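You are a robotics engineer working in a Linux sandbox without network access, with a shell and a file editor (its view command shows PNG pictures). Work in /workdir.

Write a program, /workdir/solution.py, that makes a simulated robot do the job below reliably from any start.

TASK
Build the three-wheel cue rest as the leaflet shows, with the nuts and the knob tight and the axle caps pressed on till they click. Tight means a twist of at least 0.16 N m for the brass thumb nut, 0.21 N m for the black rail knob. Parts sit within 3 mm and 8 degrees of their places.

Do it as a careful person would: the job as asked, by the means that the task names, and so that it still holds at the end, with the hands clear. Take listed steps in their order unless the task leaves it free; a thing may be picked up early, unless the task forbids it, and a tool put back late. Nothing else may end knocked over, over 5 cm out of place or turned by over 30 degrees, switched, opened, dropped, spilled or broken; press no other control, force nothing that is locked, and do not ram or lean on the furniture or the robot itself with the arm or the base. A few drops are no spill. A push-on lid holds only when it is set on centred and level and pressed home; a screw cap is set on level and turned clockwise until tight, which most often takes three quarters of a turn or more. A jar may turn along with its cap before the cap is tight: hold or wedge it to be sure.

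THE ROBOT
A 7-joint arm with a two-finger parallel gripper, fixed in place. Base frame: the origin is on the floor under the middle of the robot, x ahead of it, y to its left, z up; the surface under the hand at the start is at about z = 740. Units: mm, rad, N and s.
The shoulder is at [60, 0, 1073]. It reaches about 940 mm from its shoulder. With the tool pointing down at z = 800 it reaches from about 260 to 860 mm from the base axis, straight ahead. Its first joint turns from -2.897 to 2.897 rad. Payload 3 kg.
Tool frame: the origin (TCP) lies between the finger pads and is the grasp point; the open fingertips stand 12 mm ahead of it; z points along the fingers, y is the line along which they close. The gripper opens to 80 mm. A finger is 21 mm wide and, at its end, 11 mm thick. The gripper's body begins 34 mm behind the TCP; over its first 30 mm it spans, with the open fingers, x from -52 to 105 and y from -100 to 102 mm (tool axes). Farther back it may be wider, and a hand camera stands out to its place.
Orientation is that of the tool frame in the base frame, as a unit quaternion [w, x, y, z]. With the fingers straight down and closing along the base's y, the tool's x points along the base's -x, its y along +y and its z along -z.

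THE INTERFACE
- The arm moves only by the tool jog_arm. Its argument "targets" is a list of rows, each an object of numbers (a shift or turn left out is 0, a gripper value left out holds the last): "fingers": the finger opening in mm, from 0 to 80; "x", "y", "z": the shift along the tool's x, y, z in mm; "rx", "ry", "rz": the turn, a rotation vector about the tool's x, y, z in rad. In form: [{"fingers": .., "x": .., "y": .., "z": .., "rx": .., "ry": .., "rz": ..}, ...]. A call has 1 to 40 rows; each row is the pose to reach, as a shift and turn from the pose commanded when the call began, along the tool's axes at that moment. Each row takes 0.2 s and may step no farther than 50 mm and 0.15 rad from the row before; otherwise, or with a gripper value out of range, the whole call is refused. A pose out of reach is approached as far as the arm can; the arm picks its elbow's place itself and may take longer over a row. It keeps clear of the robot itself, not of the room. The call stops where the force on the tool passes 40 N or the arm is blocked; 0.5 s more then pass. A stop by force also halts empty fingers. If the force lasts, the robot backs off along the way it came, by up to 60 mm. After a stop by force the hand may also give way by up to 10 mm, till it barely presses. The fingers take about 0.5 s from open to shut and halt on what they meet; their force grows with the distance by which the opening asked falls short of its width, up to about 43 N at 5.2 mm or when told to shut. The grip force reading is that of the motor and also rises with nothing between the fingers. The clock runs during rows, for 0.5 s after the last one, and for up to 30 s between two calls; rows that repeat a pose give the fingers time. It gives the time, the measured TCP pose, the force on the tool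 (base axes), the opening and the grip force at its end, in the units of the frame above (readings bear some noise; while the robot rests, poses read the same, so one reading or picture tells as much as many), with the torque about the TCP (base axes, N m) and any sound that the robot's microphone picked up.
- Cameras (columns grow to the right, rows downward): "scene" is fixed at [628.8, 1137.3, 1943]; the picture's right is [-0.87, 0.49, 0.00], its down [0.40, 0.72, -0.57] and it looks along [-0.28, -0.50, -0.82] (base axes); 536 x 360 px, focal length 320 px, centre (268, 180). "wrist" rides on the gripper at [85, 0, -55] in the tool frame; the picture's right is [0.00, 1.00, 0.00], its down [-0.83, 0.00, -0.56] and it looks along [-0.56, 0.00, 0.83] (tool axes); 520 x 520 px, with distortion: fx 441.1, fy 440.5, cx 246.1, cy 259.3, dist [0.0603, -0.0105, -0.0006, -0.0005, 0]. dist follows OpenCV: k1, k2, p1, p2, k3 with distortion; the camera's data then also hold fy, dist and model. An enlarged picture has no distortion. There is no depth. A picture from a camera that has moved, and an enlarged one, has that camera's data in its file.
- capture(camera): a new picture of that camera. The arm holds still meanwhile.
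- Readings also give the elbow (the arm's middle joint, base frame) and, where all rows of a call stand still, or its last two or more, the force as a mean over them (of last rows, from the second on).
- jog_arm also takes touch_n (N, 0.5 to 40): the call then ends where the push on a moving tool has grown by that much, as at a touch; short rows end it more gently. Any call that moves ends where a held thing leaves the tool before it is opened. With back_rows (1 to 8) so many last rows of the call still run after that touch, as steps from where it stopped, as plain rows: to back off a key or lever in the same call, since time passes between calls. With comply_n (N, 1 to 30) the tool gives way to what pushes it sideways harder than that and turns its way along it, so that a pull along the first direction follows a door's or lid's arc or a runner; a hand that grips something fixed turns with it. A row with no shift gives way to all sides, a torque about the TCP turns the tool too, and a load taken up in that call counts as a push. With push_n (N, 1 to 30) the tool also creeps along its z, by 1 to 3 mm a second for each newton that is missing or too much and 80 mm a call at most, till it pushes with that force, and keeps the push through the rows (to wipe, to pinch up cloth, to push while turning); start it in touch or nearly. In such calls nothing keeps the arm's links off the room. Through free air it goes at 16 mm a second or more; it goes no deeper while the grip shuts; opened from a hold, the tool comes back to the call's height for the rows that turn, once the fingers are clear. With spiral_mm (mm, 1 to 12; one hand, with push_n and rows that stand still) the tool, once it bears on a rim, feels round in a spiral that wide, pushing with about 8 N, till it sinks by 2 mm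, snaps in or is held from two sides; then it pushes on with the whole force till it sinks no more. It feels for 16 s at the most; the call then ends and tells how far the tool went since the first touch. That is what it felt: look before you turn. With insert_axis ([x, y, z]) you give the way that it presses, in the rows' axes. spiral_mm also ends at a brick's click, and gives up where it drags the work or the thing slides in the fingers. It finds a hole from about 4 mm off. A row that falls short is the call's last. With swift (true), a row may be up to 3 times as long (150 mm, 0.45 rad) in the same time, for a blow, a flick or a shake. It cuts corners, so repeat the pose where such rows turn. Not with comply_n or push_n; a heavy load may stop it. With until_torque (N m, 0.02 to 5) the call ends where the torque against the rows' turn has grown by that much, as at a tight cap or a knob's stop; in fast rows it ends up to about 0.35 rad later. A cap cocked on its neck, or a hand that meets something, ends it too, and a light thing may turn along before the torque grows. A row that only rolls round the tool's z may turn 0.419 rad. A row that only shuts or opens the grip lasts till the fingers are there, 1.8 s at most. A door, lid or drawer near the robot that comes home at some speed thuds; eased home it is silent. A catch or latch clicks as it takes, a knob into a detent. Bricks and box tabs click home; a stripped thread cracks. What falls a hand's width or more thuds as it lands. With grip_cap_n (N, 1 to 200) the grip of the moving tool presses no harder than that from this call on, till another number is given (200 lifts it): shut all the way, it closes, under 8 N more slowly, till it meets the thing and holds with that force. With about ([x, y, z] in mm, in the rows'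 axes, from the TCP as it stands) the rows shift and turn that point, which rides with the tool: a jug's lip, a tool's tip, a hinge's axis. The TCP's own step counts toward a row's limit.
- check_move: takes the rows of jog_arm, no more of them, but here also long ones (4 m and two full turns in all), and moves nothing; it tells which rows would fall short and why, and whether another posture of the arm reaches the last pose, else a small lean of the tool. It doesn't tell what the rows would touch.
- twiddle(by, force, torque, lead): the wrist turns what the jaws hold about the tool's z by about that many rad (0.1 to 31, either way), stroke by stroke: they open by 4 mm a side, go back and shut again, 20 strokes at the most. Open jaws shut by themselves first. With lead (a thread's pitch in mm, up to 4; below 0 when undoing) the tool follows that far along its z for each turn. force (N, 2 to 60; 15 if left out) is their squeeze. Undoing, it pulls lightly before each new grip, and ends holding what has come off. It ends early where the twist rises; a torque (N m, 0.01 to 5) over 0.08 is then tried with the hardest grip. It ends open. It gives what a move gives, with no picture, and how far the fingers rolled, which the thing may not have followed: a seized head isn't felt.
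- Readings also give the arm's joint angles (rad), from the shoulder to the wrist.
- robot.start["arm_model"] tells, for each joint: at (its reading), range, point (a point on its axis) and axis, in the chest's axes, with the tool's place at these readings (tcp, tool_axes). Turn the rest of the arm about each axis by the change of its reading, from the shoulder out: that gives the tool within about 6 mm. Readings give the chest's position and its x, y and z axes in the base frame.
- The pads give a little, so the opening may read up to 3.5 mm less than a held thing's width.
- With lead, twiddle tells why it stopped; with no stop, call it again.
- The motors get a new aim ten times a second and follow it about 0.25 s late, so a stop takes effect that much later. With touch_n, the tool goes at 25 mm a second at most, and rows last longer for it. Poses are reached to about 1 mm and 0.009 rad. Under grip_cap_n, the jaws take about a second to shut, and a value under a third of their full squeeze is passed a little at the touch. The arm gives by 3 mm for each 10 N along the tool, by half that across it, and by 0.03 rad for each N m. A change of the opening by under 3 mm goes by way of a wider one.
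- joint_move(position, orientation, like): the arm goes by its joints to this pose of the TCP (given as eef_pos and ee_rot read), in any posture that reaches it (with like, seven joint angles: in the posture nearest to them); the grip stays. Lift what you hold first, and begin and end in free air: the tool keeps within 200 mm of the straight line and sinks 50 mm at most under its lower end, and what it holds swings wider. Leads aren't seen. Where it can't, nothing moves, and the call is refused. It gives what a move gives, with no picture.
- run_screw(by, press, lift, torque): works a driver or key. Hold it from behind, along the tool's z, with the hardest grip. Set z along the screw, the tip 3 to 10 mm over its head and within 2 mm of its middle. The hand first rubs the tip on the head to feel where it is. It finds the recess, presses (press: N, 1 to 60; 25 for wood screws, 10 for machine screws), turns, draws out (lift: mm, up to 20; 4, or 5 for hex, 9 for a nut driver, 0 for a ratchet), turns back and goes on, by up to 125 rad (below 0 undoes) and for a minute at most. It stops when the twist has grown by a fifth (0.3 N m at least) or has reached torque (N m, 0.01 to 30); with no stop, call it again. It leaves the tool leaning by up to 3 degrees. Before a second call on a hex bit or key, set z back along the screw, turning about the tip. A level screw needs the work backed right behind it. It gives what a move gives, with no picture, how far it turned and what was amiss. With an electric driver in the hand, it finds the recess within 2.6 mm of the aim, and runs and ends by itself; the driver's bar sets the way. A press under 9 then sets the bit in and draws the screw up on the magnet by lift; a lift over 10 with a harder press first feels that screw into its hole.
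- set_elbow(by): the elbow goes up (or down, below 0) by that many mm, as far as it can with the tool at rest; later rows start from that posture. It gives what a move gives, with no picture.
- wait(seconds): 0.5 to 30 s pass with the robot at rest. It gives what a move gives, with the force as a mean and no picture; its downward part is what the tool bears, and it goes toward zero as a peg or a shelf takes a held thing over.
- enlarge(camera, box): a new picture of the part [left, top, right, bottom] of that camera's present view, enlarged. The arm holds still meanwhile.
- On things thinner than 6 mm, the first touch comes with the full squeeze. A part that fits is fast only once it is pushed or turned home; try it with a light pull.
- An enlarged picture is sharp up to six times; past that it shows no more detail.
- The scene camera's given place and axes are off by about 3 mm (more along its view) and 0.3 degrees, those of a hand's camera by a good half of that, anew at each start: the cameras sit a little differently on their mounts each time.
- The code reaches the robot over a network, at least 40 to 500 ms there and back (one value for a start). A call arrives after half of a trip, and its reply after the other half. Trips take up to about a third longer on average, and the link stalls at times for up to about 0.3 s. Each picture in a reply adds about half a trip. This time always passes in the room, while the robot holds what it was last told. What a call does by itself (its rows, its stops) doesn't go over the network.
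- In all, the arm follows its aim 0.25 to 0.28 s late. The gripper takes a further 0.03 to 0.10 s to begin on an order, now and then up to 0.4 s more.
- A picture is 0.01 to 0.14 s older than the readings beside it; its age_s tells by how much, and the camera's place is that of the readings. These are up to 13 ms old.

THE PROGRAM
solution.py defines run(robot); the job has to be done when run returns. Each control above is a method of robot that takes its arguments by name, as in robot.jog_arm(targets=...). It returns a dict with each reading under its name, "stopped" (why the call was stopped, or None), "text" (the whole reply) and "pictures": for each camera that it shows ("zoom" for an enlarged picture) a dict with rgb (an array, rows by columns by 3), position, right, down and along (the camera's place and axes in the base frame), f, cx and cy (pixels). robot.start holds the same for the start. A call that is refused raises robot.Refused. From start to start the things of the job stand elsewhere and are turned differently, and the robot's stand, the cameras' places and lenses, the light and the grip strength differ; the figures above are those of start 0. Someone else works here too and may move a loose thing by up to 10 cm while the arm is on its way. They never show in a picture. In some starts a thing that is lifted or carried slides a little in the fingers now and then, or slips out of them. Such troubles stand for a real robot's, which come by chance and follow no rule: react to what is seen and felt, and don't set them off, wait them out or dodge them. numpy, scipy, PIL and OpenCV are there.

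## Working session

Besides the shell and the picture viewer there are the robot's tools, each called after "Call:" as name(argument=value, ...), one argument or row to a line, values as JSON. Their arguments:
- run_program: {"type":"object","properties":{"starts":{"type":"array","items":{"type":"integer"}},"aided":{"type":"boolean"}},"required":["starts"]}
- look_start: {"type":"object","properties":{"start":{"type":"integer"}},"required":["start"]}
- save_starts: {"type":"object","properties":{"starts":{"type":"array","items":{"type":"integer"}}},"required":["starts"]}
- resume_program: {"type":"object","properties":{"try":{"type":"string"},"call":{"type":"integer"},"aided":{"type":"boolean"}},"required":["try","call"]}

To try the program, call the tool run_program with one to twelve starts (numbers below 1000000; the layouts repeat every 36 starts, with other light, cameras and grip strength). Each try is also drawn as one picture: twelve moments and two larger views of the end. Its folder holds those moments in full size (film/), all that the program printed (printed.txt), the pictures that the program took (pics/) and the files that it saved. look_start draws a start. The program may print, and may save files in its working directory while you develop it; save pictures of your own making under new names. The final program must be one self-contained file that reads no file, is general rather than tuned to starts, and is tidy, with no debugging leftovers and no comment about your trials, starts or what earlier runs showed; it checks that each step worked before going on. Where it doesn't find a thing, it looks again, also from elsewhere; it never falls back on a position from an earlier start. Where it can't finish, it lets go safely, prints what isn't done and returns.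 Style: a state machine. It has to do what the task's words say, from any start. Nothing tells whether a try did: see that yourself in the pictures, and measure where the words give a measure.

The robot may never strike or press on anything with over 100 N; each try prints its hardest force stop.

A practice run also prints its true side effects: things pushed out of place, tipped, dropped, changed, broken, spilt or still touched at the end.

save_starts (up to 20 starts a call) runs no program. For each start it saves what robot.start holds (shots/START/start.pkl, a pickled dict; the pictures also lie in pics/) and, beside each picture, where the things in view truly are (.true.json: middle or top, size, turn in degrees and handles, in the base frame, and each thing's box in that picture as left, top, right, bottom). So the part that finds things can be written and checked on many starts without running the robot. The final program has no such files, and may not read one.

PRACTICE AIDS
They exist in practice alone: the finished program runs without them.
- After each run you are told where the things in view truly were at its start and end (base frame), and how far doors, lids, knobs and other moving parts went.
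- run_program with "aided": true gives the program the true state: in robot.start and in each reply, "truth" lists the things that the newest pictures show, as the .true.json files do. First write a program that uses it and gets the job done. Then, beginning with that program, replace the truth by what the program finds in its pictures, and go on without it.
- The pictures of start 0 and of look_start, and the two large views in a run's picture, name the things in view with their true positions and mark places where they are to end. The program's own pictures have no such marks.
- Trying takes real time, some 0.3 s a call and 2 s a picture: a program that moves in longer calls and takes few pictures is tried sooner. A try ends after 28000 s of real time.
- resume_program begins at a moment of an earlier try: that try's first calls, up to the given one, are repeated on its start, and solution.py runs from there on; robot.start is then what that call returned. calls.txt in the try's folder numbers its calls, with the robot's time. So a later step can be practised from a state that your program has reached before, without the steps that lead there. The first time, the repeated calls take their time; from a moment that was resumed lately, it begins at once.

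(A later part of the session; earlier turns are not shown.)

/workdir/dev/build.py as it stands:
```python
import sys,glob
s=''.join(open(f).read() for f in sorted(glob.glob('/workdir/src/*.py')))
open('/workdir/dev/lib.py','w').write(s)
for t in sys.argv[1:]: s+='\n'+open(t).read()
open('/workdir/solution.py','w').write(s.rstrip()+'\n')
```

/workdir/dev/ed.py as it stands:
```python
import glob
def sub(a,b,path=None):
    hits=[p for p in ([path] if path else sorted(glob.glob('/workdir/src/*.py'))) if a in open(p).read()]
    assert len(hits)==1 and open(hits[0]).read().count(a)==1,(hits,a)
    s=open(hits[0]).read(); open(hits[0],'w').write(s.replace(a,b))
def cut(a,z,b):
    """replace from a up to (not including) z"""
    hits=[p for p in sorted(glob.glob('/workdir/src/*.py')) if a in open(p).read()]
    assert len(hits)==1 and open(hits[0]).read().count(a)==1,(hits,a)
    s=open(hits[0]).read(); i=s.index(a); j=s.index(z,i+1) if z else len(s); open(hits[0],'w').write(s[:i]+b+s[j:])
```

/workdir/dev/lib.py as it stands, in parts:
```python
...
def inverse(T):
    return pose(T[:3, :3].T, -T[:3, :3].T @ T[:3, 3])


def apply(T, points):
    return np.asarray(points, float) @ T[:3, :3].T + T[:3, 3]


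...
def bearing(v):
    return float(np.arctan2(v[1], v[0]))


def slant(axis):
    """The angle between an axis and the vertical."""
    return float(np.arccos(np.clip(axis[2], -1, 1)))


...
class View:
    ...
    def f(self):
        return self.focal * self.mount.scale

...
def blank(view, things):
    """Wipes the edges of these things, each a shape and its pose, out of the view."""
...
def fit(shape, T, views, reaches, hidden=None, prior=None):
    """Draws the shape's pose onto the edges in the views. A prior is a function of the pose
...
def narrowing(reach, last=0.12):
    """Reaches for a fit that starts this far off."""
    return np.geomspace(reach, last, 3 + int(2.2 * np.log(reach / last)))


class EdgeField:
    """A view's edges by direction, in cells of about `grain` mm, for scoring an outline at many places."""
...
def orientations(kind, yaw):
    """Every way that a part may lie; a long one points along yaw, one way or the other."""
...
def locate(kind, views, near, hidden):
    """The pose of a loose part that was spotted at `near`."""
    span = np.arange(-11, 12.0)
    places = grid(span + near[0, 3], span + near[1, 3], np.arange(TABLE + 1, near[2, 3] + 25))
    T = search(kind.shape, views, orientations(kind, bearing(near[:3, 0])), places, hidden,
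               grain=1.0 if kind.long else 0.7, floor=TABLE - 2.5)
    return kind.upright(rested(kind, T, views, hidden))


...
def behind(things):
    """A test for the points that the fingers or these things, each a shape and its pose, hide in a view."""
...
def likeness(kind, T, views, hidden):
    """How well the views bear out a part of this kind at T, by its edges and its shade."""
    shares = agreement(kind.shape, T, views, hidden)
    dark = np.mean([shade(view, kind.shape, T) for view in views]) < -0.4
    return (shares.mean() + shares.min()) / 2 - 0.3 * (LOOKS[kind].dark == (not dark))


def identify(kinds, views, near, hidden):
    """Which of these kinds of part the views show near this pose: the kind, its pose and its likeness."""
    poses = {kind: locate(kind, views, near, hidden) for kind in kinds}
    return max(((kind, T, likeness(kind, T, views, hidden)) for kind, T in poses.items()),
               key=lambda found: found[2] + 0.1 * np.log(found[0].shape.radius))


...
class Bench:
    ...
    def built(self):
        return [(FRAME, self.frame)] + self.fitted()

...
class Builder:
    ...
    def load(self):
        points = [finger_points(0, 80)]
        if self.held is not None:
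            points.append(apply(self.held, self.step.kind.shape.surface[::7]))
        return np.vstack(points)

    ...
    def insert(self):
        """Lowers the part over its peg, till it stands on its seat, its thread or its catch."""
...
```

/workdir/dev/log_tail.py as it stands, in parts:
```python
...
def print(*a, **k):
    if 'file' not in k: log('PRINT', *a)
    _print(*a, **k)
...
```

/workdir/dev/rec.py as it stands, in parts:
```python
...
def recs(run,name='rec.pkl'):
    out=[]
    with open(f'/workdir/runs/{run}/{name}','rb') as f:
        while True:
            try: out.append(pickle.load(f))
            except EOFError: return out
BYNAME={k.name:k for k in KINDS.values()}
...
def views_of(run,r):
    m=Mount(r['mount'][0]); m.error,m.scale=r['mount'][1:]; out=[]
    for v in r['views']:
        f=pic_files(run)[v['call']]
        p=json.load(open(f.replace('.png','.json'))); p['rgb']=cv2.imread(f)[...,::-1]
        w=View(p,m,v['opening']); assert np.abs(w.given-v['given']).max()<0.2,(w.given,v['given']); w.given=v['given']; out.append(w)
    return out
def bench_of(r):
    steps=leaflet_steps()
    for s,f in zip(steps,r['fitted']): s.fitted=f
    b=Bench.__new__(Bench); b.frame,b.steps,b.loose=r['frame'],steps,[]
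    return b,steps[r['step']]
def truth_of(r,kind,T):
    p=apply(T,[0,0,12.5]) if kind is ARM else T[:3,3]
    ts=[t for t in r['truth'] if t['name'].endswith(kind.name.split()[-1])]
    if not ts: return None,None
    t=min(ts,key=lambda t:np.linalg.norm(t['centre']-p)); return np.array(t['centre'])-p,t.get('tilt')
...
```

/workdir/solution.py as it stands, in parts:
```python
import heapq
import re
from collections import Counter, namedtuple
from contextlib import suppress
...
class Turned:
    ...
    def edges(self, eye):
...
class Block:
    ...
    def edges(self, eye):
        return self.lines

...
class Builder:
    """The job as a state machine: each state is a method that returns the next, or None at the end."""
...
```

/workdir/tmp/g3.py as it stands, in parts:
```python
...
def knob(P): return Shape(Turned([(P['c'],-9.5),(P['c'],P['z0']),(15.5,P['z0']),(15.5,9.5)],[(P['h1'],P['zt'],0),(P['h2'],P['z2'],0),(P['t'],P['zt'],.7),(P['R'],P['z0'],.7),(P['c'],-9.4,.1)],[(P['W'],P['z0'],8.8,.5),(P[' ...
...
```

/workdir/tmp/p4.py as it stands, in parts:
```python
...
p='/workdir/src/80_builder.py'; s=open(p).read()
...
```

```bash
cd /workdir && export OMP_NUM_THREADS=1 OPENBLAS_NUM_THREADS=1 && cat > dev/t_near.py <<'E'
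import sys; sys.path.insert(0,'/workdir/dev')
from rec import *
import lib
runs=sorted(p.split('/')[-1] for p in glob.glob('/workdir/runs/02[245]_start*'))
cases=[]
for run in runs:
    try: rs=recs(run)
    except Exception as e: continue
    for i,r in enumerate(rs):
        if r['what']!='locate' or len(r['views'])!=2: continue
        kind=BYNAME[r['kind']]
        q=apply(inverse(r['frame']),r['near'][:3,3])
        if np.hypot(*q[:2])>150: continue
        d,tilt=truth_of(r,kind,r['near'])
        if d is None or np.linalg.norm(d[:2])>14: continue
        e,_=truth_of(r,kind,r['out'])
        cases.append((run,i))
        print(run,i,kind.name,q.round(),'true z %.0f'%(d[2]+r['near'][2,3]),'tilt',tilt,'err',e.round(1))
pickle.dump(cases,open('/workdir/tmp/near_cases.pkl','wb'))
print(len(cases))
E
python3 dev/t_near.py > tmp/near.txt; tail -1 tmp/near.txt; awk '{print}' tmp/near.txt | cut -c1-120 | head -90
```

```text
145
022_start36 131 wheel [   5. -136.   -9.] true z 754 tilt 0 err [ 0.1 -0.2 -0.2]
022_start39 161 axle cap [  26. -143.   -9.] true z 754 tilt 0 err [-0.5 -0.4 -0.5]
022_start47 154 axle cap [ -41. -135.   -9.] true z 754 tilt 0 err [ 0.5  0.5 -0.2]
022_start47 161 axle cap [ -87. -122.   -9.] true z 754 tilt 0 err [ 0.5  0.5 -0. ]
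022_start49 135 wheel [ -21. -137.   -9.] true z 754 tilt 0 err [-0.2 -0.6 -0.5]
022_start49 156 axle cap [-148.   -6.   -9.] true z 745 tilt 0 err [ 0.1 -0.2 -0.5]
022_start51 121 spacer [-132.  -55.   -9.] true z 744 tilt 0 err [-0.2 -0.7 -0. ]
022_start52 175 axle cap [  38. -137.   -9.] true z 754 tilt 0 err [-0.9 -0.1 -0.8]
022_start53 57 thumb nut [-136.   10.   -9.] true z 748 tilt 0 err [-0.3 -0.2  0.1]
022_start55 113 spacer [-139.  -18.   -9.] true z 744 tilt 0 err [-0.3 -0.4  0. ]
024_start111 163 axle cap [  30. -145.   -9.] true z 754 tilt 0 err [-0.7  0.2 -1.1]
024_start113 194 rail knob [-140.   -7.   -9.] true z 749 tilt 0 err [-0.2 -0.8 -0.5]
024_start123 110 spacer [-135.  -47.   -9.] true z 744 tilt 0 err [-0.2 -0.4 -0.2]
024_start123 213 axle cap [  -7. -108.    6.] true z 754 tilt 0 err [-0.1 -0.4 -0.5]
024_start57 160 axle cap [ -17. -126.   -9.] true z 754 tilt 0 err [-0.6 -0.1 -0.5]
024_start59 154 wheel [-144.   28.   -9.] true z 745 tilt 0 err [0.3 0.7 0.3]
024_start60 128 spacer [-131.   51.   -9.] true z 747 tilt 90 err [-0.1  0.9 -0.4]
024_start78 166 wheel [  37. -141.   -9.] true z 754 tilt 0 err [ 0.5 -0.3 -0.3]
024_start78 183 wheel [  38. -142.   -6.] true z 754 tilt 0 err [ 0.4 -0.7 -0.4]
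024_start78 184 wheel [  38. -142.   -9.] true z 754 tilt 0 err [ 0.2 -1.  -0. ]
024_start78 199 wheel [  39. -142.   -7.] true z 754 tilt 0 err [ 0.4 -0.9  0. ]
024_start78 200 wheel [  39. -142.   -7.] true z 754 tilt 0 err [ 0.3 -0.5 -0.4]
024_start78 201 wheel [  39. -142.   -7.] true z 754 tilt 0 err [-0.  -0.5 -0.5]
024_start78 202 wheel [  38. -141.   -8.] true z 754 tilt 0 err [ 0.1 -0.7 -0.4]
024_start78 203 wheel [  39. -141.   -8.] true z 754 tilt 0 err [ 0.2 -0.7 -0. ]
024_start78 204 wheel [  39. -142.   -6.] true z 754 tilt 0 err [ 0.3 -0.5  0. ]
024_start78 221 wheel [  39. -142.   -6.] true z 754 tilt 0 err [ 0.4 -0.7 -0.5]
024_start78 222 wheel [  38. -142.   -7.] true z 754 tilt 0 err [ 0.3 -0.8  0. ]
024_start78 223 wheel [  38. -142.   -8.] true z 754 tilt 0 err [ 0.2 -0.5 -0.3]
024_start78 224 wheel [  38. -142.   -8.] true z 754 tilt 0 err [ 0.3 -0.6 -0. ]
024_start78 225 wheel [  39. -142.   -8.] true z 754 tilt 0 err [ 0.3 -0.8 -0. ]
024_start78 226 wheel [  39. -141.   -8.] true z 754 tilt 0 err [ 0.2 -0.6  0. ]
024_start78 227 wheel [  38. -142.   -7.] true z 754 tilt 0 err [ 0.3 -0.6  0. ]
025_start72 7 slide arm [ 63. 119.   1.] true z 760 tilt 103 err [ 0.6 -0.4  1. ]
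025_start72 22 slide arm [ 59. 124.  -7.] true z 748 tilt 91 err [-0.8  0.3  0.3]
025_start72 79 washer [27. 89.  7.] true z 764 tilt 166 err [-0.1  0.6 -0.9]
025_start72 192 spacer [ 68. -34.   7.] true z 769 tilt 90 err [-0.4  0.5 -0.2]
025_start72 219 wheel [   5. -137.   -9.] true z 754 tilt 0 err [-0.8  0.9 -0.4]
025_start72 251 wheel [-15. -89.   3.] true z 766 tilt 0 err [-0.5  0.6 -0.3]
025_start73 20 slide arm [16. 78.  7.] true z 771 tilt 39 err [0.2 0.5 0.2]
025_start73 78 washer [ 36. -46.   8.] true z 772 tilt 0 err [-0.6 -0.5  0.1]
025_start73 119 thumb nut [-89.  57.   6.] true z 763 tilt 133 err [-0.2  0.  -0.4]
025_start73 197 spacer [  69. -109.    4.] true z 753 tilt 0 err [-0.3 -0.  -0.4]
025_start73 255 wheel [  -9. -144.   -7.] true z 754 tilt 0 err [-0.2 -0.2  0.4]
025_start74 6 slide arm [-74. 101.  -5.] true z 754 tilt 0 err [ 0.  -0.2 -0.5]
025_start74 68 washer [12. 92.  8.] true z 762 tilt 0 err [ 0.3 -0.5 -0. ]
025_start74 116 thumb nut [ 92. -94.   5.] true z 756 tilt 180 err [ 0.  -0.  -0.5]
025_start74 270 wheel [ -63. -129.   -0.] true z 754 tilt 0 err [ 0.6 -0.7  0. ]
025_start74 316 clamp bar [108.  90.  -1.] true z 760 tilt 8 err [0.2 0.3 0.5]
025_start79 42 slide arm [30. 47.  9.] true z 790 tilt 0 err [-1.5  2.6 11.6]
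025_start79 89 washer [16. 85.  7.] true z 762 tilt 0 err [-0.1  0.3  0.4]
025_start79 132 thumb nut [ -41. -116.    4.] true z 756 tilt 0 err [-0.4 -0.1 -0.5]
025_start79 265 wheel [ -1. -12.   5.] true z 762 tilt 90 err [-0.8 -0.2  0.7]
025_start79 280 wheel [ -1. -12.   0.] true z 762 tilt 90 err [-0.6  0.   0.8]
025_start79 281 wheel [ -1. -12.   0.] true z 762 tilt 90 err [ 0.  -0.7  1.3]
025_start79 285 wheel [ -1. -12.   0.] true z 762 tilt 90 err [-0.7  0.   0.8]
025_start79 302 wheel [ -1. -12.   5.] true z 762 tilt 90 err [-0.6 -0.   0.9]
025_start79 303 wheel [ -1. -12.   0.] true z 762 tilt 90 err [-0.7 -0.2  1.2]
025_start79 304 wheel [ -0. -12.  -0.] true z 762 tilt 90 err [-0.8  0.1  0.1]
025_start79 324 wheel [ -1. -12.   5.] true z 762 tilt 90 err [-0.7  0.   0.4]
025_start79 325 wheel [ -0. -12.   1.] true z 762 tilt 90 err [-0.5  0.   1.9]
025_start79 326 wheel [ -0. -11.  -1.] true z 762 tilt 90 err [-0.8  0.   0.6]
025_start79 327 wheel [ -0. -12.   0.] true z 762 tilt 90 err [-0.6 -0.   0.3]
025_start80 13 slide arm [ 53. 108.   5.] true z 768 tilt 159 err [ 0.6 -0.6  0.3]
025_start80 39 washer [ 12. 146.  -9.] true z 750 tilt 180 err [-0.2 -0.6 -0. ]
025_start80 77 washer [15. 92.  8.] true z 762 tilt 0 err [ 0.8 -0.6 -0. ]
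025_start80 100 washer [15. 94.  1.] true z 762 tilt 0 err [ 0.7 -0.3 -0. ]
025_start80 205 thumb nut [-85. -23.   8.] true z 768 tilt 0 err [ 0.3 -0.7 -0.5]
025_start80 280 wheel [ 64. -96.  -5.] true z 754 tilt 180 err [ 0.  -0.4  0.3]
025_start82 20 slide arm [79. 92. -7.] true z 761 tilt 18 err [ 0.8  0.3 -0.5]
025_start82 84 thumb nut [  -3. -139.   -9.] true z 756 tilt 0 err [ 0.8  0.  -0.5]
025_start82 112 thumb nut [-67. -26.   9.] true z 768 tilt 0 err [ 0.8  0.1 -0.5]
025_start82 200 spacer [ -54. -106.    2.] true z 753 tilt 180 err [ 0.1 -0.7  0. ]
025_start83 19 slide arm [  4. 126.   9.] true z 785 tilt 9 err [-0.4 -0.5  0.6]
025_start83 76 washer [24. 84.  7.] true z 764 tilt 14 err [-0.2 -0.3 -0.6]
025_start83 90 axle cap [ -41. -132.   -9.] true z 754 tilt 0 err [ 0.2 -0.6 -0.5]
025_start83 96 axle cap [ -86. -119.   -9.] true z 754 tilt 0 err [ 0.3 -0.8 -0.5]
025_start83 111 axle cap [ -87. -119.   -8.] true z 754 tilt 0 err [ 0.2 -0.8 -0.5]
025_start83 114 axle cap [ -41. -133.   -8.] true z 754 tilt 0 err [ 0.2 -0.7 -0.5]
025_start83 154 axle cap [ -86. -119.   -8.] true z 754 tilt 0 err [-0.  -0.8 -0.5]
025_start83 157 axle cap [ -42. -132.   -8.] true z 754 tilt 0 err [ 0.3 -0.7 -0.5]
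025_start83 172 axle cap [ -86. -119.   -9.] true z 754 tilt 0 err [ 0.3 -0.9 -0.5]
025_start83 175 axle cap [ -41. -132.   -9.] true z 754 tilt 0 err [ 0.1 -0.6 -0.5]
025_start83 230 axle cap [ -42. -132.   -8.] true z 754 tilt 0 err [ 0.  -0.9 -0.5]
025_start83 233 axle cap [ -87. -118.   -8.] true z 754 tilt 0 err [ 0.1 -0.7 -0.5]
025_start83 239 axle cap [ -42. -132.   -8.] true z 754 tilt 0 err [ 0.  -0.8 -0.1]
025_start83 245 axle cap [ -87. -119.   -8.] true z 754 tilt 0 err [ 0.1 -0.6 -0.5]
025_start83 288 axle cap [ -42. -132.   -9.] true z 754 tilt 0 err [ 0.4 -0.7 -0.5]
025_start83 294 axle cap [ -87. -118.   -9.] true z 754 tilt 0 err [ 0.2 -0.5 -0.9]
025_start83 306 axle cap [ -87. -120.   -8.] true z 754 tilt 0 err [ 0.1 -0.7 -0.5]
```

```bash
cd /workdir && export OMP_NUM_THREADS=1 OPENBLAS_NUM_THREADS=1 && cat > dev/t_near2.py <<'E'
import sys; sys.path.insert(0,'/workdir/dev')
from rec import *
import lib
cases=pickle.load(open('/workdir/tmp/near_cases.pkl','rb'))
part=int(sys.argv[1]); seen={}
osc=lib.EdgeField.scores
cur=None
todo=[]
for run,i in cases:
    if run!=cur: rs=recs(run); cur=run
    r=rs[i]; key=(run,r['kind'],tuple((r['near'][:2,3]/15).round()))
    seen[key]=seen.get(key,0)+1
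    if seen[key]<=(4 if r['near'][2,3]>760 else 1): todo.append((run,i,r))
for run,i,r in todo[part::2]:
    kind=BYNAME[r['kind']]; b,step=bench_of(r); views=[blank(v,b.built()) for v in views_of(run,r)]; hid=behind(b.built())
    out=[]
    def show(T):
        e,tilt=truth_of(r,kind,T)
        return '%4.1f/%3.0f %.2f'%(np.linalg.norm(e),np.degrees(slant(T[:3,2])),likeness(kind,T,views,hid))
    A=r['out']
    lib.EdgeField.scores=lambda s,shape,R,hidden: osc(s,shape,R,behind_fingers)
    B=lib.locate(kind,views,r['near'],hid)
    lib.EdgeField.scores=osc
    C=lib.locate(kind,views,r['near'],behind_fingers)
    C=fit(kind.shape,C,views,narrowing(0.3),hid)
    print(run,i,'%-10s'%kind.name,'tilt',truth_of(r,kind,A)[1],'|',show(A),'|',show(B),'|',show(C),flush=True)
E
(python3 dev/t_near2.py 0 > tmp/n0.txt 2>&1 &) ; timeout 560 python3 dev/t_near2.py 1 > tmp/n1.txt 2>&1; sleep 10; cat tmp/n0.txt tmp/n1.txt | sort | awk '{a=$0; n=split(a,p,"|"); split(p[2],x,"/"); split(p[3],y,"/"); split(p[4],z,"/"); if (x[1]>1.6||y[1]>1.6||z[1]>1.6) print}'; cat tmp/n0.txt tmp/n1.txt | wc -l
```

```text
025_start79 42 slide arm  tilt 0 | 12.0/ 14 0.14 |  1.1/  1 0.22 |  1.0/  1 0.21
025_start85 247 spacer     tilt 0 | 11.5/ 47 0.18 |  1.0/  1 0.51 |  1.0/  1 0.51
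025_start85 323 spacer     tilt 0 | 14.6/ 62 0.20 |  1.5/  2 0.30 |  1.4/  1 0.29
025_start85 395 spacer     tilt 0 | 11.8/ 43 0.18 |  0.9/  2 0.33 |  0.9/  2 0.33
025_start85 467 spacer     tilt 0 | 11.5/ 45 0.19 |  1.3/  1 0.39 |  1.3/  1 0.39
025_start89 154 washer     tilt 180 |  4.8/ 29 0.24 |  0.6/  2 0.34 |  0.6/  2 0.34
025_start89 221 washer     tilt 180 |  2.4/ 14 0.20 |  0.8/  1 0.37 |  0.8/  1 0.37
025_start89 291 washer     tilt 180 |  4.4/ 25 0.21 |  0.7/  1 0.34 |  0.7/  1 0.34
025_start89 84 washer     tilt 180 |  4.9/ 28 0.28 |  0.7/  2 0.37 |  0.7/  2 0.37
73
```

```bash
cd /workdir && export OMP_NUM_THREADS=1 OPENBLAS_NUM_THREADS=1 && python3 - <<'E'
import sys; sys.path.insert(0,'dev')
from ed import *
sub('''orientations(kind, bearing(near[:3, 0])), places, hidden,
''','''orientations(kind, bearing(near[:3, 0])), places, behind_fingers,
''')
E
python3 dev/build.py && cat > dev/t_near3.py <<'E'
import sys; sys.path.insert(0,'/workdir/dev')
from rec import *
import lib
from collections import defaultdict
groups=[]
for run in sorted(p.split('/')[-1] for p in glob.glob('/workdir/runs/02[45]_start*')):
    g=defaultdict(list)
    for r in recs(run):
        if r['what']=='locate' and len(r['views'])==2 and np.hypot(*apply(inverse(r['frame']),r['near'][:3,3])[:2])<135 and r['near'][2,3]>762:
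            g[r['views'][-1]['call']].append(r)
    seen={}
    for c,rs in g.items():
        key=(rs[0]['step'],tuple((rs[0]['near'][:2,3]/15).round())); seen[key]=seen.get(key,0)+1
        if seen[key]<=2: groups.append((run,c,rs))
print(len(groups))
for run,c,rs in groups[int(sys.argv[1])::2]:
    r=rs[0]; b,step=bench_of(r); views=[blank(v,b.built()) for v in views_of(run,r)]; hid=behind(b.built())
    old=max(((BYNAME[x['kind']],x['out'],likeness(BYNAME[x['kind']],x['out'],views,hid)) for x in rs),key=lambda f:f[2]+.1*np.log(f[0].shape.radius))
    new=lib.identify({BYNAME[x['kind']] for x in rs},views,r['near'],hid)
    def show(k,T,s):
        e,_=truth_of(r,k,T); return '%-10s err %5.1f s %.2f'%(k.name,-1 if e is None else np.linalg.norm(e),s)
    d,_=truth_of(r,step.kind,r['near'])
    print(run,c,'%-10s'%step.kind.name,'real' if d is not None and np.linalg.norm(d[:2])<14 else 'none','|',show(*old),'|',show(*new),flush=True)
E
(timeout 560 python3 dev/t_near3.py 0 > tmp/n0.txt 2>&1 &) ; timeout 560 python3 dev/t_near3.py 1 > tmp/n1.txt 2>&1; sleep 8; cat tmp/n0.txt tmp/n1.txt | sort
```

```text
024_start123 1087 axle cap   real | axle cap   err   0.7 s 0.55 | axle cap   err   0.7 s 0.55
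024_start78 163 slide arm  none | slide arm  err 169.3 s 0.17 | slide arm  err 169.0 s 0.17
025_start72 1202 wheel      real | wheel      err   0.8 s 0.54 | wheel      err   0.8 s 0.54
025_start72 431 washer     none | washer     err 148.1 s 0.20 | spacer     err  53.7 s 0.23
025_start72 439 washer     real | washer     err   1.1 s 0.40 | washer     err   1.1 s 0.40
025_start72 926 spacer     real | spacer     err   0.6 s 0.46 | spacer     err   0.6 s 0.46
025_start73 1288 axle cap   none | axle cap   err  95.9 s -0.03 | axle cap   err  91.4 s -0.07
025_start73 1296 axle cap   none | axle cap   err 220.0 s -0.12 | axle cap   err 208.0 s -0.13
025_start73 1304 axle cap   none | axle cap   err 166.4 s -0.05 | axle cap   err 155.8 s -0.18
025_start73 168 slide arm  real | slide arm  err   0.5 s 0.49 | slide arm  err   0.5 s 0.49
025_start73 396 washer     real | washer     err   0.8 s 0.42 | washer     err   0.8 s 0.42
025_start73 514 thumb nut  real | thumb nut  err   0.5 s 0.43 | thumb nut  err   0.5 s 0.43
025_start73 936 spacer     real | spacer     err   0.5 s 0.54 | spacer     err   0.5 s 0.54
025_start74 352 washer     real | washer     err   0.6 s 0.42 | washer     err   0.6 s 0.42
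025_start74 503 thumb nut  real | thumb nut  err   0.5 s 0.42 | thumb nut  err   0.5 s 0.42
025_start74 916 spacer     none | spacer     err 277.2 s 0.25 | spacer     err 281.2 s 0.20
025_start74 929 spacer     none | axle cap   err  -1.0 s 0.01 | spacer     err 281.1 s 0.20
025_start74 937 spacer     none | spacer     err 251.6 s 0.22 | spacer     err 240.7 s 0.23
025_start79 1037 spacer     none | axle cap   err 140.3 s 0.01 | axle cap   err 140.2 s 0.01
025_start79 1045 spacer     none | spacer     err 215.4 s 0.23 | spacer     err 223.6 s 0.22
025_start79 1058 spacer     none | spacer     err 277.9 s 0.28 | spacer     err 277.9 s 0.28
025_start79 1244 wheel      real | wheel      err   1.1 s 0.54 | wheel      err   1.1 s 0.54
025_start79 1432 wheel      real | wheel      err   1.0 s 0.49 | wheel      err   1.0 s 0.49
025_start79 1531 wheel      real | wheel      err   0.8 s 0.50 | wheel      err   0.8 s 0.50
025_start79 232 slide arm  none | slide arm  err   7.0 s 0.34 | slide arm  err   7.0 s 0.34
025_start79 331 slide arm  real | slide arm  err  12.0 s 0.14 | slide arm  err   0.8 s 0.21
025_start79 516 washer     real | washer     err   0.5 s 0.50 | washer     err   0.5 s 0.50
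025_start79 665 thumb nut  real | thumb nut  err   0.6 s 0.43 | thumb nut  err   0.6 s 0.43
025_start80 129 slide arm  real | slide arm  err   0.9 s 0.52 | slide arm  err   0.9 s 0.52
025_start80 1405 axle cap   none | axle cap   err 278.8 s 0.04 | axle cap   err 271.2 s -0.03
025_start80 1413 axle cap   none | axle cap   err 167.6 s 0.24 | axle cap   err 168.7 s -0.10
025_start80 371 washer     real | washer     err   1.0 s 0.40 | washer     err   1.0 s 0.40
025_start80 562 thumb nut  none | thumb nut  err 133.4 s 0.45 | thumb nut  err 134.6 s 0.43
025_start80 884 thumb nut  none | thumb nut  err  93.6 s 0.42 | thumb nut  err  91.0 s 0.16
025_start80 897 thumb nut  real | thumb nut  err   0.9 s 0.34 | thumb nut  err   0.9 s 0.34
025_start82 1140 wheel      none | wheel      err  94.0 s 0.23 | wheel      err  86.5 s 0.19
025_start82 1208 wheel      none | wheel      err 102.8 s 0.13 | wheel      err 102.8 s 0.13
025_start82 1274 wheel      none | wheel      err  95.9 s 0.39 | wheel      err  85.6 s 0.13
025_start82 1345 wheel      none | wheel      err 101.0 s 0.13 | wheel      err 101.0 s 0.13
025_start82 1557 wheel      none | wheel      err  58.5 s 0.07 | wheel      err  59.5 s 0.06
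025_start82 460 thumb nut  real | thumb nut  err   0.9 s 0.41 | thumb nut  err   0.9 s 0.41
025_start82 901 spacer     real | spacer     err   0.8 s 0.55 | spacer     err   0.8 s 0.55
025_start83 1119 washer     none | washer     err  69.4 s 0.12 | washer     err  60.3 s 0.12
025_start83 1127 washer     none | washer     err  67.3 s 0.15 | washer     err  66.8 s 0.15
025_start83 1135 washer     none | washer     err 149.9 s 0.23 | spacer     err  -1.0 s 0.22
025_start83 152 slide arm  none | slide arm  err 174.6 s 0.16 | slide arm  err 174.6 s 0.16
025_start83 160 slide arm  real | slide arm  err   0.9 s 0.59 | slide arm  err   0.9 s 0.59
025_start83 1664 washer     none | washer     err  39.7 s 0.17 | washer     err  39.4 s 0.18
025_start83 381 washer     real | washer     err   0.7 s 0.54 | washer     err   0.7 s 0.54
025_start83 588 washer     none | spacer     err  -1.0 s 0.24 | spacer     err  -1.0 s 0.24
025_start83 755 washer     none | washer     err  60.5 s 0.13 | washer     err  61.8 s 0.12
025_start83 763 washer     none | washer     err  60.7 s 0.11 | axle cap   err  -1.0 s 0.13
025_start83 771 washer     none | spacer     err  -1.0 s 0.26 | spacer     err  -1.0 s 0.26
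025_start83 939 washer     none | washer     err 149.8 s 0.22 | washer     err 149.8 s 0.22
025_start83 947 washer     none | spacer     err  -1.0 s 0.31 | washer     err  81.8 s 0.20
025_start83 960 washer     none | washer     err  39.8 s 0.15 | axle cap   err  -1.0 s 0.14
025_start84 1369 axle cap   none | axle cap   err 129.9 s -0.01 | axle cap   err 129.9 s -0.01
025_start84 1377 axle cap   none | axle cap   err 101.2 s 0.15 | axle cap   err 104.6 s -0.06
025_start84 1385 axle cap   none | axle cap   err 102.9 s -0.18 | axle cap   err  95.0 s -0.14
025_start84 193 slide arm  none | slide arm  err  52.1 s 0.25 | slide arm  err  54.9 s 0.22
025_start84 206 slide arm  none | slide arm  err  84.4 s 0.16 | slide arm  err  94.5 s 0.18
025_start84 633 thumb nut  real | thumb nut  err   0.6 s 0.42 | thumb nut  err   0.6 s 0.42
025_start84 970 spacer     real | spacer     err   0.5 s 0.61 | spacer     err   0.5 s 0.61
025_start85 1095 spacer     none | spacer     err 101.2 s 0.11 | spacer     err 100.1 s 0.16
025_start85 1103 spacer     real | spacer     err  11.5 s 0.18 | spacer     err   1.0 s 0.51
025_start85 1111 spacer     none | spacer     err 167.1 s 0.25 | spacer     err 167.1 s 0.25
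025_start85 1232 spacer     none | spacer     err 167.6 s 0.29 | spacer     err 167.6 s 0.29
025_start85 1348 spacer     none | spacer     err 100.8 s 0.11 | spacer     err 100.9 s 0.16
025_start85 1356 spacer     real | spacer     err  14.6 s 0.20 | spacer     err   1.4 s 0.29
025_start85 324 washer     none | spacer     err 383.0 s 0.22 | spacer     err 380.5 s 0.23
025_start85 337 washer     none | washer     err  -1.0 s 0.17 | washer     err  -1.0 s 0.21
025_start85 872 spacer     none | spacer     err 260.9 s 0.26 | spacer     err 260.9 s 0.26
025_start86 1317 axle cap   none | axle cap   err 148.6 s -0.01 | axle cap   err 163.7 s -0.07
025_start86 1328 axle cap   none | axle cap   err 130.2 s -0.06 | axle cap   err 130.8 s -0.16
025_start86 1552 clamp bar  none | clamp bar  err  75.3 s 0.14 | clamp bar  err  75.1 s 0.15
025_start86 347 washer     none | spacer     err 229.9 s 0.24 | spacer     err 227.2 s 0.28
025_start86 360 washer     none | washer     err  -1.0 s 0.22 | spacer     err 295.0 s 0.22
025_start86 571 thumb nut  real | thumb nut  err   0.8 s 0.43 | thumb nut  err   0.8 s 0.43
025_start88 1070 wheel      real | wheel      err   0.6 s 0.51 | wheel      err   0.6 s 0.51
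025_start88 1224 axle cap   none | axle cap   err 212.2 s -0.03 | axle cap   err 212.2 s -0.03
025_start88 1232 axle cap   none | axle cap   err 213.5 s -0.05 | axle cap   err 214.2 s -0.06
025_start88 1240 axle cap   none | axle cap   err  99.8 s -0.03 | axle cap   err  99.7 s -0.03
025_start88 132 slide arm  none | slide arm  err 168.0 s 0.18 | slide arm  err 165.9 s 0.11
025_start88 343 washer     real | washer     err   0.7 s 0.47 | washer     err   0.7 s 0.47
025_start88 510 thumb nut  real | thumb nut  err   0.5 s 0.39 | thumb nut  err   0.5 s 0.39
025_start89 1116 washer     none | spacer     err 342.8 s 0.21 | spacer     err 343.6 s 0.20
025_start89 165 slide arm  real | slide arm  err   0.6 s 0.41 | slide arm  err   0.6 s 0.41
025_start89 1953 wheel      real | wheel      err   0.6 s 0.58 | wheel      err   0.6 s 0.58
025_start89 2177 axle cap   real | axle cap   err   0.5 s 0.63 | axle cap   err   0.5 s 0.63
025_start89 2377 rail knob  none | rail knob  err  -1.0 s 0.18 | rail knob  err  -1.0 s -0.29
025_start89 2385 rail knob  none | rail knob  err  -1.0 s 0.32 | rail knob  err  -1.0 s 0.35
025_start89 369 washer     real | washer     err   4.9 s 0.28 | washer     err   0.7 s 0.37
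025_start89 547 washer     real | washer     err   4.8 s 0.24 | washer     err   0.6 s 0.34
93
93
```

```bash
cd /workdir && cat src/20_shapes.py src/50_arm.py; cat dev/undef.py
```

```text
# ---------------------------------------------------------------- shapes
# A shape is a list of bodies. A body tells which points lie inside it and where an
# eye at a given place sees its edges, as rows of: point, direction, slack (mm).

def straight_edge(a, b, gap, slack=0.0):
    a, b = np.asarray(a, float), np.asarray(b, float)
    count = max(2, int(np.linalg.norm(b - a) / gap))
    s = (np.arange(count)[:, None] + 0.5) / count
    return np.c_[a + (b - a) * s, np.tile(unit(b - a), (count, 1)), np.full(count, slack)]


def round_edge(radius, centre, gap, slack=0.0, arc=(0.0, 2 * np.pi)):
    count = max(3, int(radius * (arc[1] - arc[0]) / gap))
    a = arc[0] + (arc[1] - arc[0]) * (np.arange(count) + 0.5) / count
    out = np.c_[np.cos(a), np.sin(a), 0 * a]
    return np.c_[out * radius + centre, np.cross(UP, out), np.full(count, slack)]


class Turned:
    """A body of revolution about z. Profile and bore are lists of (radius, z), bottom up;
    rings are its visible circles (radius, z, slack), walls its sides (radius, z, z, slack)."""

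    def __init__(self, profile, rings, walls=(), bore=(), at=(0, 0, 0), gap=1.2):
        self.profile, self.bore = np.array(profile, float), np.array(bore, float)
        self.walls, self.at, self.gap = walls, np.array(at, float), gap
        self.rings = np.vstack([round_edge(r, self.at + UP * z, gap, slack) for r, z, slack in rings])

    def inside(self, points, skin):
        q = points - self.at
        r, z = np.hypot(q[..., 0], q[..., 1]), q[..., 2]
        within = (z > self.profile[0, 1] + skin) & (z < self.profile[-1, 1] - skin)
        within &= r < np.interp(z, self.profile[:, 1], self.profile[:, 0]) - skin
        if len(self.bore):
            within &= r > np.interp(z, self.bore[:, 1], self.bore[:, 0]) + skin
        return within

    def edges(self, eye):
        found = [self.rings]
        to_eye = eye - self.at
        away = np.hypot(to_eye[0], to_eye[1])
        for r, low, high, slack in self.walls:
            if away > 3 * r:
                for side in (-1, 1):
                    foot = self.at + r * heading(bearing(to_eye) + side * np.arccos(r / away))
                    found.append(straight_edge(foot + UP * low, foot + UP * high, self.gap * 0.7, slack))
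        return np.vstack(found)

    def surface(self):
        lines = [np.linspace(a, b, 2 + int(np.linalg.norm(b - a) / 1.5))
                 for a, b in zip(self.profile, self.profile[1:])]
        lines += [np.c_[np.linspace(1, r, int(r)), np.full(int(r), z)] for r, z in self.profile[[0, -1]]]
        points = np.vstack([round_edge(r, self.at + UP * z, 1.5)[:, :3] for r, z in np.vstack(lines)])
        return points[self.inside(points, -0.05)]


class Block:
    """A box with upright holes, each given as (x, half length, half width, corner radius)."""

    def __init__(self, size, at=(0, 0, 0), holes=(), gap=2.5, slack=0.1, feet=True, yaw=0.0):
        self.half, self.place, self.holes = np.array(size) / 2, pose(turn(UP * yaw), at), holes
        corners = grid((-1, 1), (-1, 1), (-1, 1))
        lines = [straight_edge(a * self.half, b * self.half, gap, slack)
                 for a in corners for b in corners if (b - a).sum() == 2 and (b >= a).all() and (feet or b[2] > 0)]
        for x, length, width, r in holes:
            for z in (-self.half[2], self.half[2]):
                for k, (sx, sy) in enumerate(((1, 1), (-1, 1), (-1, -1), (1, -1))):
                    centre = [x + sx * (length - r), sy * (width - r), z]
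                    lines.append(round_edge(r, centre, gap / 2, slack, (k * np.pi / 2, (k + 1) * np.pi / 2)))
                for y in (-width, width) if length > r else ():
                    lines.append(straight_edge([x - length + r, y, z], [x + length - r, y, z], gap / 2, slack))
        lines = np.vstack(lines)
        self.lines = np.c_[apply(self.place, lines[:, :3]), lines[:, 3:6] @ self.place[:3, :3].T, lines[:, 6]]

    def inside(self, points, skin):
        q = apply(inverse(self.place), points)
        within = (np.abs(q) < self.half - skin).all(-1)
        for x, length, width, r in self.holes:
            within &= np.hypot(np.maximum(np.abs(q[..., 0] - x) - length + r, 0),
                               np.maximum(np.abs(q[..., 1]) - width + r, 0)) > r + skin
        return within

    def edges(self, eye):
        return self.lines

    def surface(self):
        points = grid(*[np.linspace(-h, h, 2 + int(2 * h / 1.5)) for h in self.half])
        points = apply(self.place, points[(np.abs(points) > self.half - 1e-6).any(1)])
        return points[self.inside(points, -0.05)]


class Shape:
    STEPS = np.array([0.5, 1, 1.6, 2.4, 3.4, 4.6, 6, 8, 10, 13, 16, 20, 25, 31, 38])[:, None, None]

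    def __init__(self, *bodies):
        self.bodies = bodies

    @cached_property
    def surface(self):
        return np.vstack([b.surface() for b in self.bodies])

    @cached_property
    def radius(self):
        return np.linalg.norm(self.surface, axis=1).max()

    def inside(self, points, skin=0.0):
        return np.any([b.inside(points, skin) for b in self.bodies], axis=0)

    def edges(self, eye):
        """The edge rows that the shape itself doesn't hide from the eye."""
        rows = np.vstack([b.edges(eye) for b in self.bodies])
        sight = rows[:, :3] + unit(eye - rows[:, :3]) * self.STEPS
        return rows[~self.inside(sight, 0.1).any(0)]


# ---------------------------------------------------------------- the arm

SHOULDER = np.array([60.0, 0.0, 1073.0])
FINGERS_DOWN = np.diag([-1.0, 1.0, -1.0])
EASY_YAW = 0.78                 # the middle of the wrist's range, from the arm's own bearing
ROW_KEYS = ("x", "y", "z", "rx", "ry", "rz")


def tool_axes(yaw, pitch=0.0):
    """Fingers down, the camera looking along yaw; a pitch above 0 steepens its view."""
    return turn(UP * yaw) @ FINGERS_DOWN @ turn(Y * pitch)


def posture(T):
    """The tool's yaw from the arm's bearing, and its lean as a rotation vector."""
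    lean = turn_between(-UP, T[:3, 2])
    yaw = bearing(-(lean.T @ T[:3, 0])) - bearing(T[:3, 3] - SHOULDER)
    return wrap(yaw, EASY_YAW - np.pi), turn_vector(lean)


def wrist_turn(T):
    return abs(posture(T)[0] - EASY_YAW)


def wrist_bend(T):
    """The angle from the forearm down to the tool, with the elbow up. Near zero the wrist may flip over."""
    axis, out = T[:3, 2], unit((T[:3, 3] - SHOULDER) * [1, 1, 0])
    wrist = T[:3, 3] - 207 * axis - 88 * unit(out - axis * (out @ axis)) - SHOULDER
    span = np.linalg.norm(wrist)
    forearm = np.arccos(min(1.0, (span ** 2 + 393 ** 2 - 327 ** 2) / (2 * span * 393))) + 0.21
    return np.arctan2(-axis[2], axis @ out) - forearm + np.arcsin(wrist[2] / span)


def strain(T):
    """The cost of an awkward posture."""
    return 0.2 * wrist_turn(T) + 3 * ramp(wrist_bend(T), 0.3, -0.1)


def within_reach(T):
    """Whether the wrist, which sits behind the tool and beside its axis, can take its place."""
    wrist = T[:3, 3] - 207 * T[:3, 2] - SHOULDER
    along = wrist @ T[:3, 2]
    across = np.linalg.norm(wrist - along * T[:3, 2])
    return (np.hypot(along, across - 88) < 704 and np.hypot(*wrist[:2]) > 230
            and wrist_turn(T) < 3.0 and wrist_bend(T) > -0.45)


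def between(A, B, step):
    """Poses from A to B, turning the way round that the wrist allows."""
    (yaw_a, lean_a), (yaw_b, lean_b) = posture(A), posture(B)
    yaw_a += bearing(A[:3, 3] - SHOULDER)
    yaw_b += bearing(B[:3, 3] - SHOULDER)
    count = int(max(distance(A, B) / step, (abs(yaw_b - yaw_a) + np.linalg.norm(lean_b - lean_a)) / 0.14)) + 1
    return [pose(turn(lean_a + (lean_b - lean_a) * s) @ tool_axes(yaw_a + (yaw_b - yaw_a) * s),
                 A[:3, 3] + (B[:3, 3] - A[:3, 3]) * s) for s in np.arange(1, count + 1) / count]


def through(start, goals, step):
    poses = [start]
    for goal in goals:
        if np.abs(poses[-1] - goal).max() > 1e-6:
            poses += between(poses[-1], goal, step)
    return poses[1:] or [start]


def rows_from(origin, poses):
    """The poses as rows, whose turns grow on past half a turn."""
    rows, last = [], np.zeros(3)
    for T in poses:
        shift, near = np.split(difference(origin, T), 2)
        last = min(near, near - 2 * np.pi * unit(near), key=lambda vector: np.linalg.norm(vector - last))
        rows.append(dict(zip(ROW_KEYS, map(float, [*shift, *last]))))
    return rows


class Arm:
    """Moves the tool to poses in the base frame and keeps the latest readings."""

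    def __init__(self, robot):
        self.robot, self.offset, self.sounds = robot, np.zeros(3), []
        self.note(robot.start)
        self.aim = self.pose

    def note(self, reply):
        w, x, y, z = reply["ee_rot"]
        self.pose = pose(Rotation.from_quat([x, y, z, w]).as_matrix(), reply["eef_pos"] + self.offset)
        self.opening, self.joints = reply["grip_width"], reply["joint angles"]
        self.stop = reply["stopped"] or ("out of reach" if "out of reach" in reply["text"] else "")
        self.sounds += [word for line in reply["text"].splitlines() if line.startswith("heard")
                        for word in re.findall("snap|click|pop", line)]

    def send(self, rows, **options):
        """One call with rows of its own; false if it stopped early."""
        self.note(self.robot.jog_arm(targets=rows, **options))
        self.aim = self.pose
        return not self.stop

    def follow(self, poses, **options):
        """Goes through the poses; false if the arm stopped before the last."""
        while poses:
            rows = rows_from(self.aim, poses[:40])
            far = [np.linalg.norm([r["rx"], r["ry"], r["rz"]]) > 2.8 for r in rows]
            count = far.index(True) if any(far) else len(rows)
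            goal, poses = poses[count - 1], poses[count:]
            if not self.send(rows[:count], **options):
                return False
            self.aim = goal
        if distance(self.aim, self.pose) > 5:
            self.wait(1.0)
        miss = difference(self.aim, self.pose)
        self.aim = nudged(self.aim, miss * (1.0 if np.linalg.norm(miss[:3]) > 2 else 0.3))
        return True

    def move(self, *goals, step=45.0, rest=1, **options):
        poses = through(self.aim, goals, step)
        return self.follow(poses + poses[-1:] * rest, **options)

    def settle(self, goal, within):
        """Takes up what the tool still lacks of a goal that it has all but reached."""
        for _ in range(3):
            miss = difference(self.pose, goal)
            if np.linalg.norm(miss[:3]) < within and np.linalg.norm(miss[3:]) < 0.015:
                break
            if not self.move(nudged(self.aim, miss), rest=2, touch_n=6):
                return False
        return True

    def can_move(self, *goals):
        poses = through(self.aim, goals, 150.0)
        poses = poses[::-1][::len(poses) // 20 + 1][::-1]
        return "would fall short" not in self.robot.check_move(targets=rows_from(self.aim, poses))

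    def is_twisted(self):
        """Whether the elbow has strayed far from the line to the tool, or the wrist has flipped over."""
        turned, _, swung, _, rolled, bent, _ = self.joints
        return max(abs(turned - bearing(self.pose[:3, 3] - SHOULDER)), abs(swung), abs(rolled)) > 1.5 or bent < -0.1

    def untwist(self):
        """Goes up into free air, and takes the plain posture there."""
        way = bearing(self.pose[:3, 3] - SHOULDER)
        home = pose(tool_axes(way + EASY_YAW), SHOULDER + 470 * heading(way) - 130 * UP)
        for _ in range(4):
            if self.move(shifted(self.aim, UP * max(0.0, (home - self.aim)[2, 3])), home, rest=2):
                break
        turned = np.roll(Rotation.from_matrix(home[:3, :3]).as_quat(), 1)
        with suppress(self.robot.Refused):
            self.note(self.robot.joint_move(position=home[:3, 3].tolist(), orientation=turned.tolist(),
                                            like=[way, 0, 0, 2.3, 0, 0.85, -0.78]))
        self.aim = self.pose

    def roll(self, angle, step=0.41, lead=0.0, **options):
        """Turns about the tool's own axis, advancing by `lead` a turn; false if it stopped early."""
        count = int(abs(angle) / step) + 1
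        angles = np.linspace(0, angle, count + 1)[1:]
        return self.send([{"rz": float(a), "z": float(a * lead / (2 * np.pi))} for a in angles], **options)

    def twist(self, angle, torque):
        """Turns slowly, by this angle at most; true if the torque was reached."""
        self.roll(angle, step=0.05, until_torque=torque)
        return "torque" in self.stop

    def wait(self, seconds=0.5):
        self.note(self.robot.wait(seconds=seconds))

    def fingers(self, *openings):
        self.note(self.robot.jog_arm(targets=[{"fingers": float(np.clip(mm, 0, 80))} for mm in openings]))

    def grip(self, width):
        """Shuts on a thing of this width, meeting it gently."""
        self.fingers(width - 1, 0)


import ast,builtins,sys,re
src=open('/workdir/dev/lib.py').read(); t=ast.parse(src)
names={n.id for n in ast.walk(t) if isinstance(n,ast.Name) and isinstance(n.ctx,ast.Store)}|{n.name for n in ast.walk(t) if isinstance(n,(ast.FunctionDef,ast.ClassDef))}|{a.arg for n in ast.walk(t) if isinstance(n,ast.arguments) for a in n.args+n.kwonlyargs+[x for x in (n.vararg,n.kwarg) if x]}|{(a.asname or a.name) for n in ast.walk(t) if isinstance(n,(ast.Import,ast.ImportFrom)) for a in n.names}|{n.name for n in ast.walk(t) if isinstance(n,ast.ExceptHandler)}
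loads={n.id for n in ast.walk(t) if isinstance(n,ast.Name) and isinstance(n.ctx,ast.Load)}
attrs={n.attr for n in ast.walk(t) if isinstance(n,ast.Attribute) and isinstance(n.ctx,ast.Load)}
print('undefined',loads-names-set(dir(builtins)))
print('unused',{n for n in names if n and n not in loads and n not in attrs and not n.startswith('__')})
stored={n.attr for n in ast.walk(t) if isinstance(n,ast.Attribute) and isinstance(n.ctx,ast.Store)}
print('unused attrs',stored-attrs)
selfl={n.attr for n in ast.walk(t) if isinstance(n,ast.Attribute) and isinstance(n.value,ast.Name) and n.value.id=='self'}
print('self undefined',selfl-stored-names)
print('long',[i+1 for i,l in enumerate(src.split('\n')) if len(l)>120], 'lines',src.count('\n'))
```

```bash
cd /workdir && export OMP_NUM_THREADS=1 OPENBLAS_NUM_THREADS=1 && timeout 500 python3 dev/t_plan.py 2>&1 | tail -15 | cut -c1-200
```

```text
8 thumb nut tilt 60/59 r 688 direct False w 26+6 toollean 0.00 elev -0.00 lean 1.04 H [ 2.7 -0.   9.9] 0.2s lay tilt 28 fall -0.0 at [  70. -130.   10.]
8 wheel tilt 45/44 r 684 direct False w 26+12 toollean 0.30 elev -0.00 lean 0.48 H [-0.   0.   8.7] 0.4s lay tilt 10 fall 0.3 at [  80. -140.    7.]
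8 clamp bar NO GRASP tilt 19 0.5s at [146.869  64.215   3.125]
8 rail knob tilt 6/6 r 616 direct True w 34+12 toollean 0.11 elev 0.11 lean 0.01 H [-0.   0.   9.6] 0.8s gap 0.0
9 slide arm tilt 0/0 r 655 direct True w 20+12 toollean 0.00 elev 0.00 lean 0.00 H [-15.   0.   9.] 2.2s gap 0.0
9 slide arm tilt 0/None r 836 direct True w 20+12 toollean 0.15 elev 0.00 lean 0.15 H [-27.6  -0.   14. ] 0.5s gap 0.0
9 spacer tilt 89/90 r 754 direct False w 15+8 toollean 0.75 elev -0.00 lean 0.80 H [-3.5 -0.   9.6] 0.6s lay tilt 28 fall 0.3 at [  80. -290.    8.]
9 axle cap tilt 1/0 r 445 direct True w 15+8 toollean 0.07 elev -0.01 lean 0.08 H [-6.4 -0.   9.3] 0.7s gap 0.0
10 slide arm tilt 0/None r 640 direct True w 20+8 toollean 0.00 elev 0.00 lean 0.00 H [24.  0.  9.] 1.4s gap 2.8
10 wheel tilt 0/0 r 398 direct True w 26+12 toollean 0.15 elev 0.00 lean 0.15 H [-0.2  0.   9.8] 0.8s gap 0.0
11 slide arm tilt 0/0 r 582 direct False w 8+12 toollean 0.00 elev -0.00 lean 0.00 H [-25.4  14.1  28. ] 3.6s lay tilt 0 fall 0.0 at [-70. 240.   5.]
11 clamp bar NO GRASP tilt 0 0.3s at [118.375 284.706   5.755]
12 slide arm tilt 0/0 r 853 direct False w 8+12 toollean 0.45 elev -0.00 lean 0.45 H [ 16.2 -28.   22.5] 0.2s lay tilt 0 fall -0.0 at [ -40. -170.    5.]
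12 spacer tilt 0/0 r 754 direct True w 15+12 toollean 0.15 elev -0.00 lean 0.15 H [ 3.6 -0.  10.3] 0.3s gap 0.0
12 clamp bar tilt 13/10 r 810 direct False w 22+8 toollean 0.15 elev -0.15 lean 0.37 H [35.9  0.   7.6] 0.8s lay tilt 5 fall 1.3 at [-70. 240.  10.]
```

```bash
cd /workdir && export OMP_NUM_THREADS=1 OPENBLAS_NUM_THREADS=1 && python3 - <<'E'
import sys; sys.path.insert(0,'dev')
from ed import *
sub('''import heapq
import re
''','''"""Builds the three-wheel cue rest in the leaflet's order: slide arms, washers, thumb nuts,
spacers, wheels, axle caps, clamp bar, rail knob.

The hand camera spots the parts by their colour and measures them, on the table, in the hand and on
their pegs, by fitting their edges. A height map of the bench serves to plan grasps and paths.
The job itself is the state machine in Builder. Poses are 4 x 4 matrices in the base frame, in mm.
"""
import heapq
import re
''')
import glob,re
for f in sorted(glob.glob('src/*.py')):
    s=open(f).read().strip('\n')+'\n\n\n'
    open(f,'w').write(s)
E
python3 dev/build.py && python3 dev/undef.py && python3 - <<'E'
import re
s=open('/workdir/solution.py').read()
print(len(s), s.count('\n'), 'triple blank' , len(re.findall(r'\n\n\n\n',s)))
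for m in re.finditer(r'# -{20,} (.*)',s): print(repr(s[m.start()-3:m.start()]), m.group(1))
print([w for w in ('truth','open(','pickle','start0','run 0','trial','debug','TODO') if w in s])
print(re.findall(r'print\(.*',s))
E
python3 -m pyflakes solution.py 2>&1 | head -5; cp solution.py tmp/final_a.py; md5sum solution.py
```

```text
undefined set()
unused {'_'}
unused attrs set()
self undefined set()
long [] lines 2123
103331 2121 triple blank 0
'\n\n\n' geometry
'\n\n\n' shapes
'\n\n\n' the kit
'\n\n\n' pictures and edge fitting
'\n\n\n' the arm
'\n\n\n' the hand camera
'\n\n\n' finding things by their colour
'\n\n\n' the bench and the room on it
'\n\n\n' planning
'\n\n\n' the job
['open(']
['print(f"{self.step.kind.name}: {hitch}")', 'print("Not done:", ", ".join(f"{count} x {name}" for name, count in left.items()))', 'print("The hand isn\'t clear:", hitch)', 'print("The cue rest is built.")']
python3.13: No module named pyflakes
e5b6fdc3537807350f049a54bf3822f1  solution.py
```

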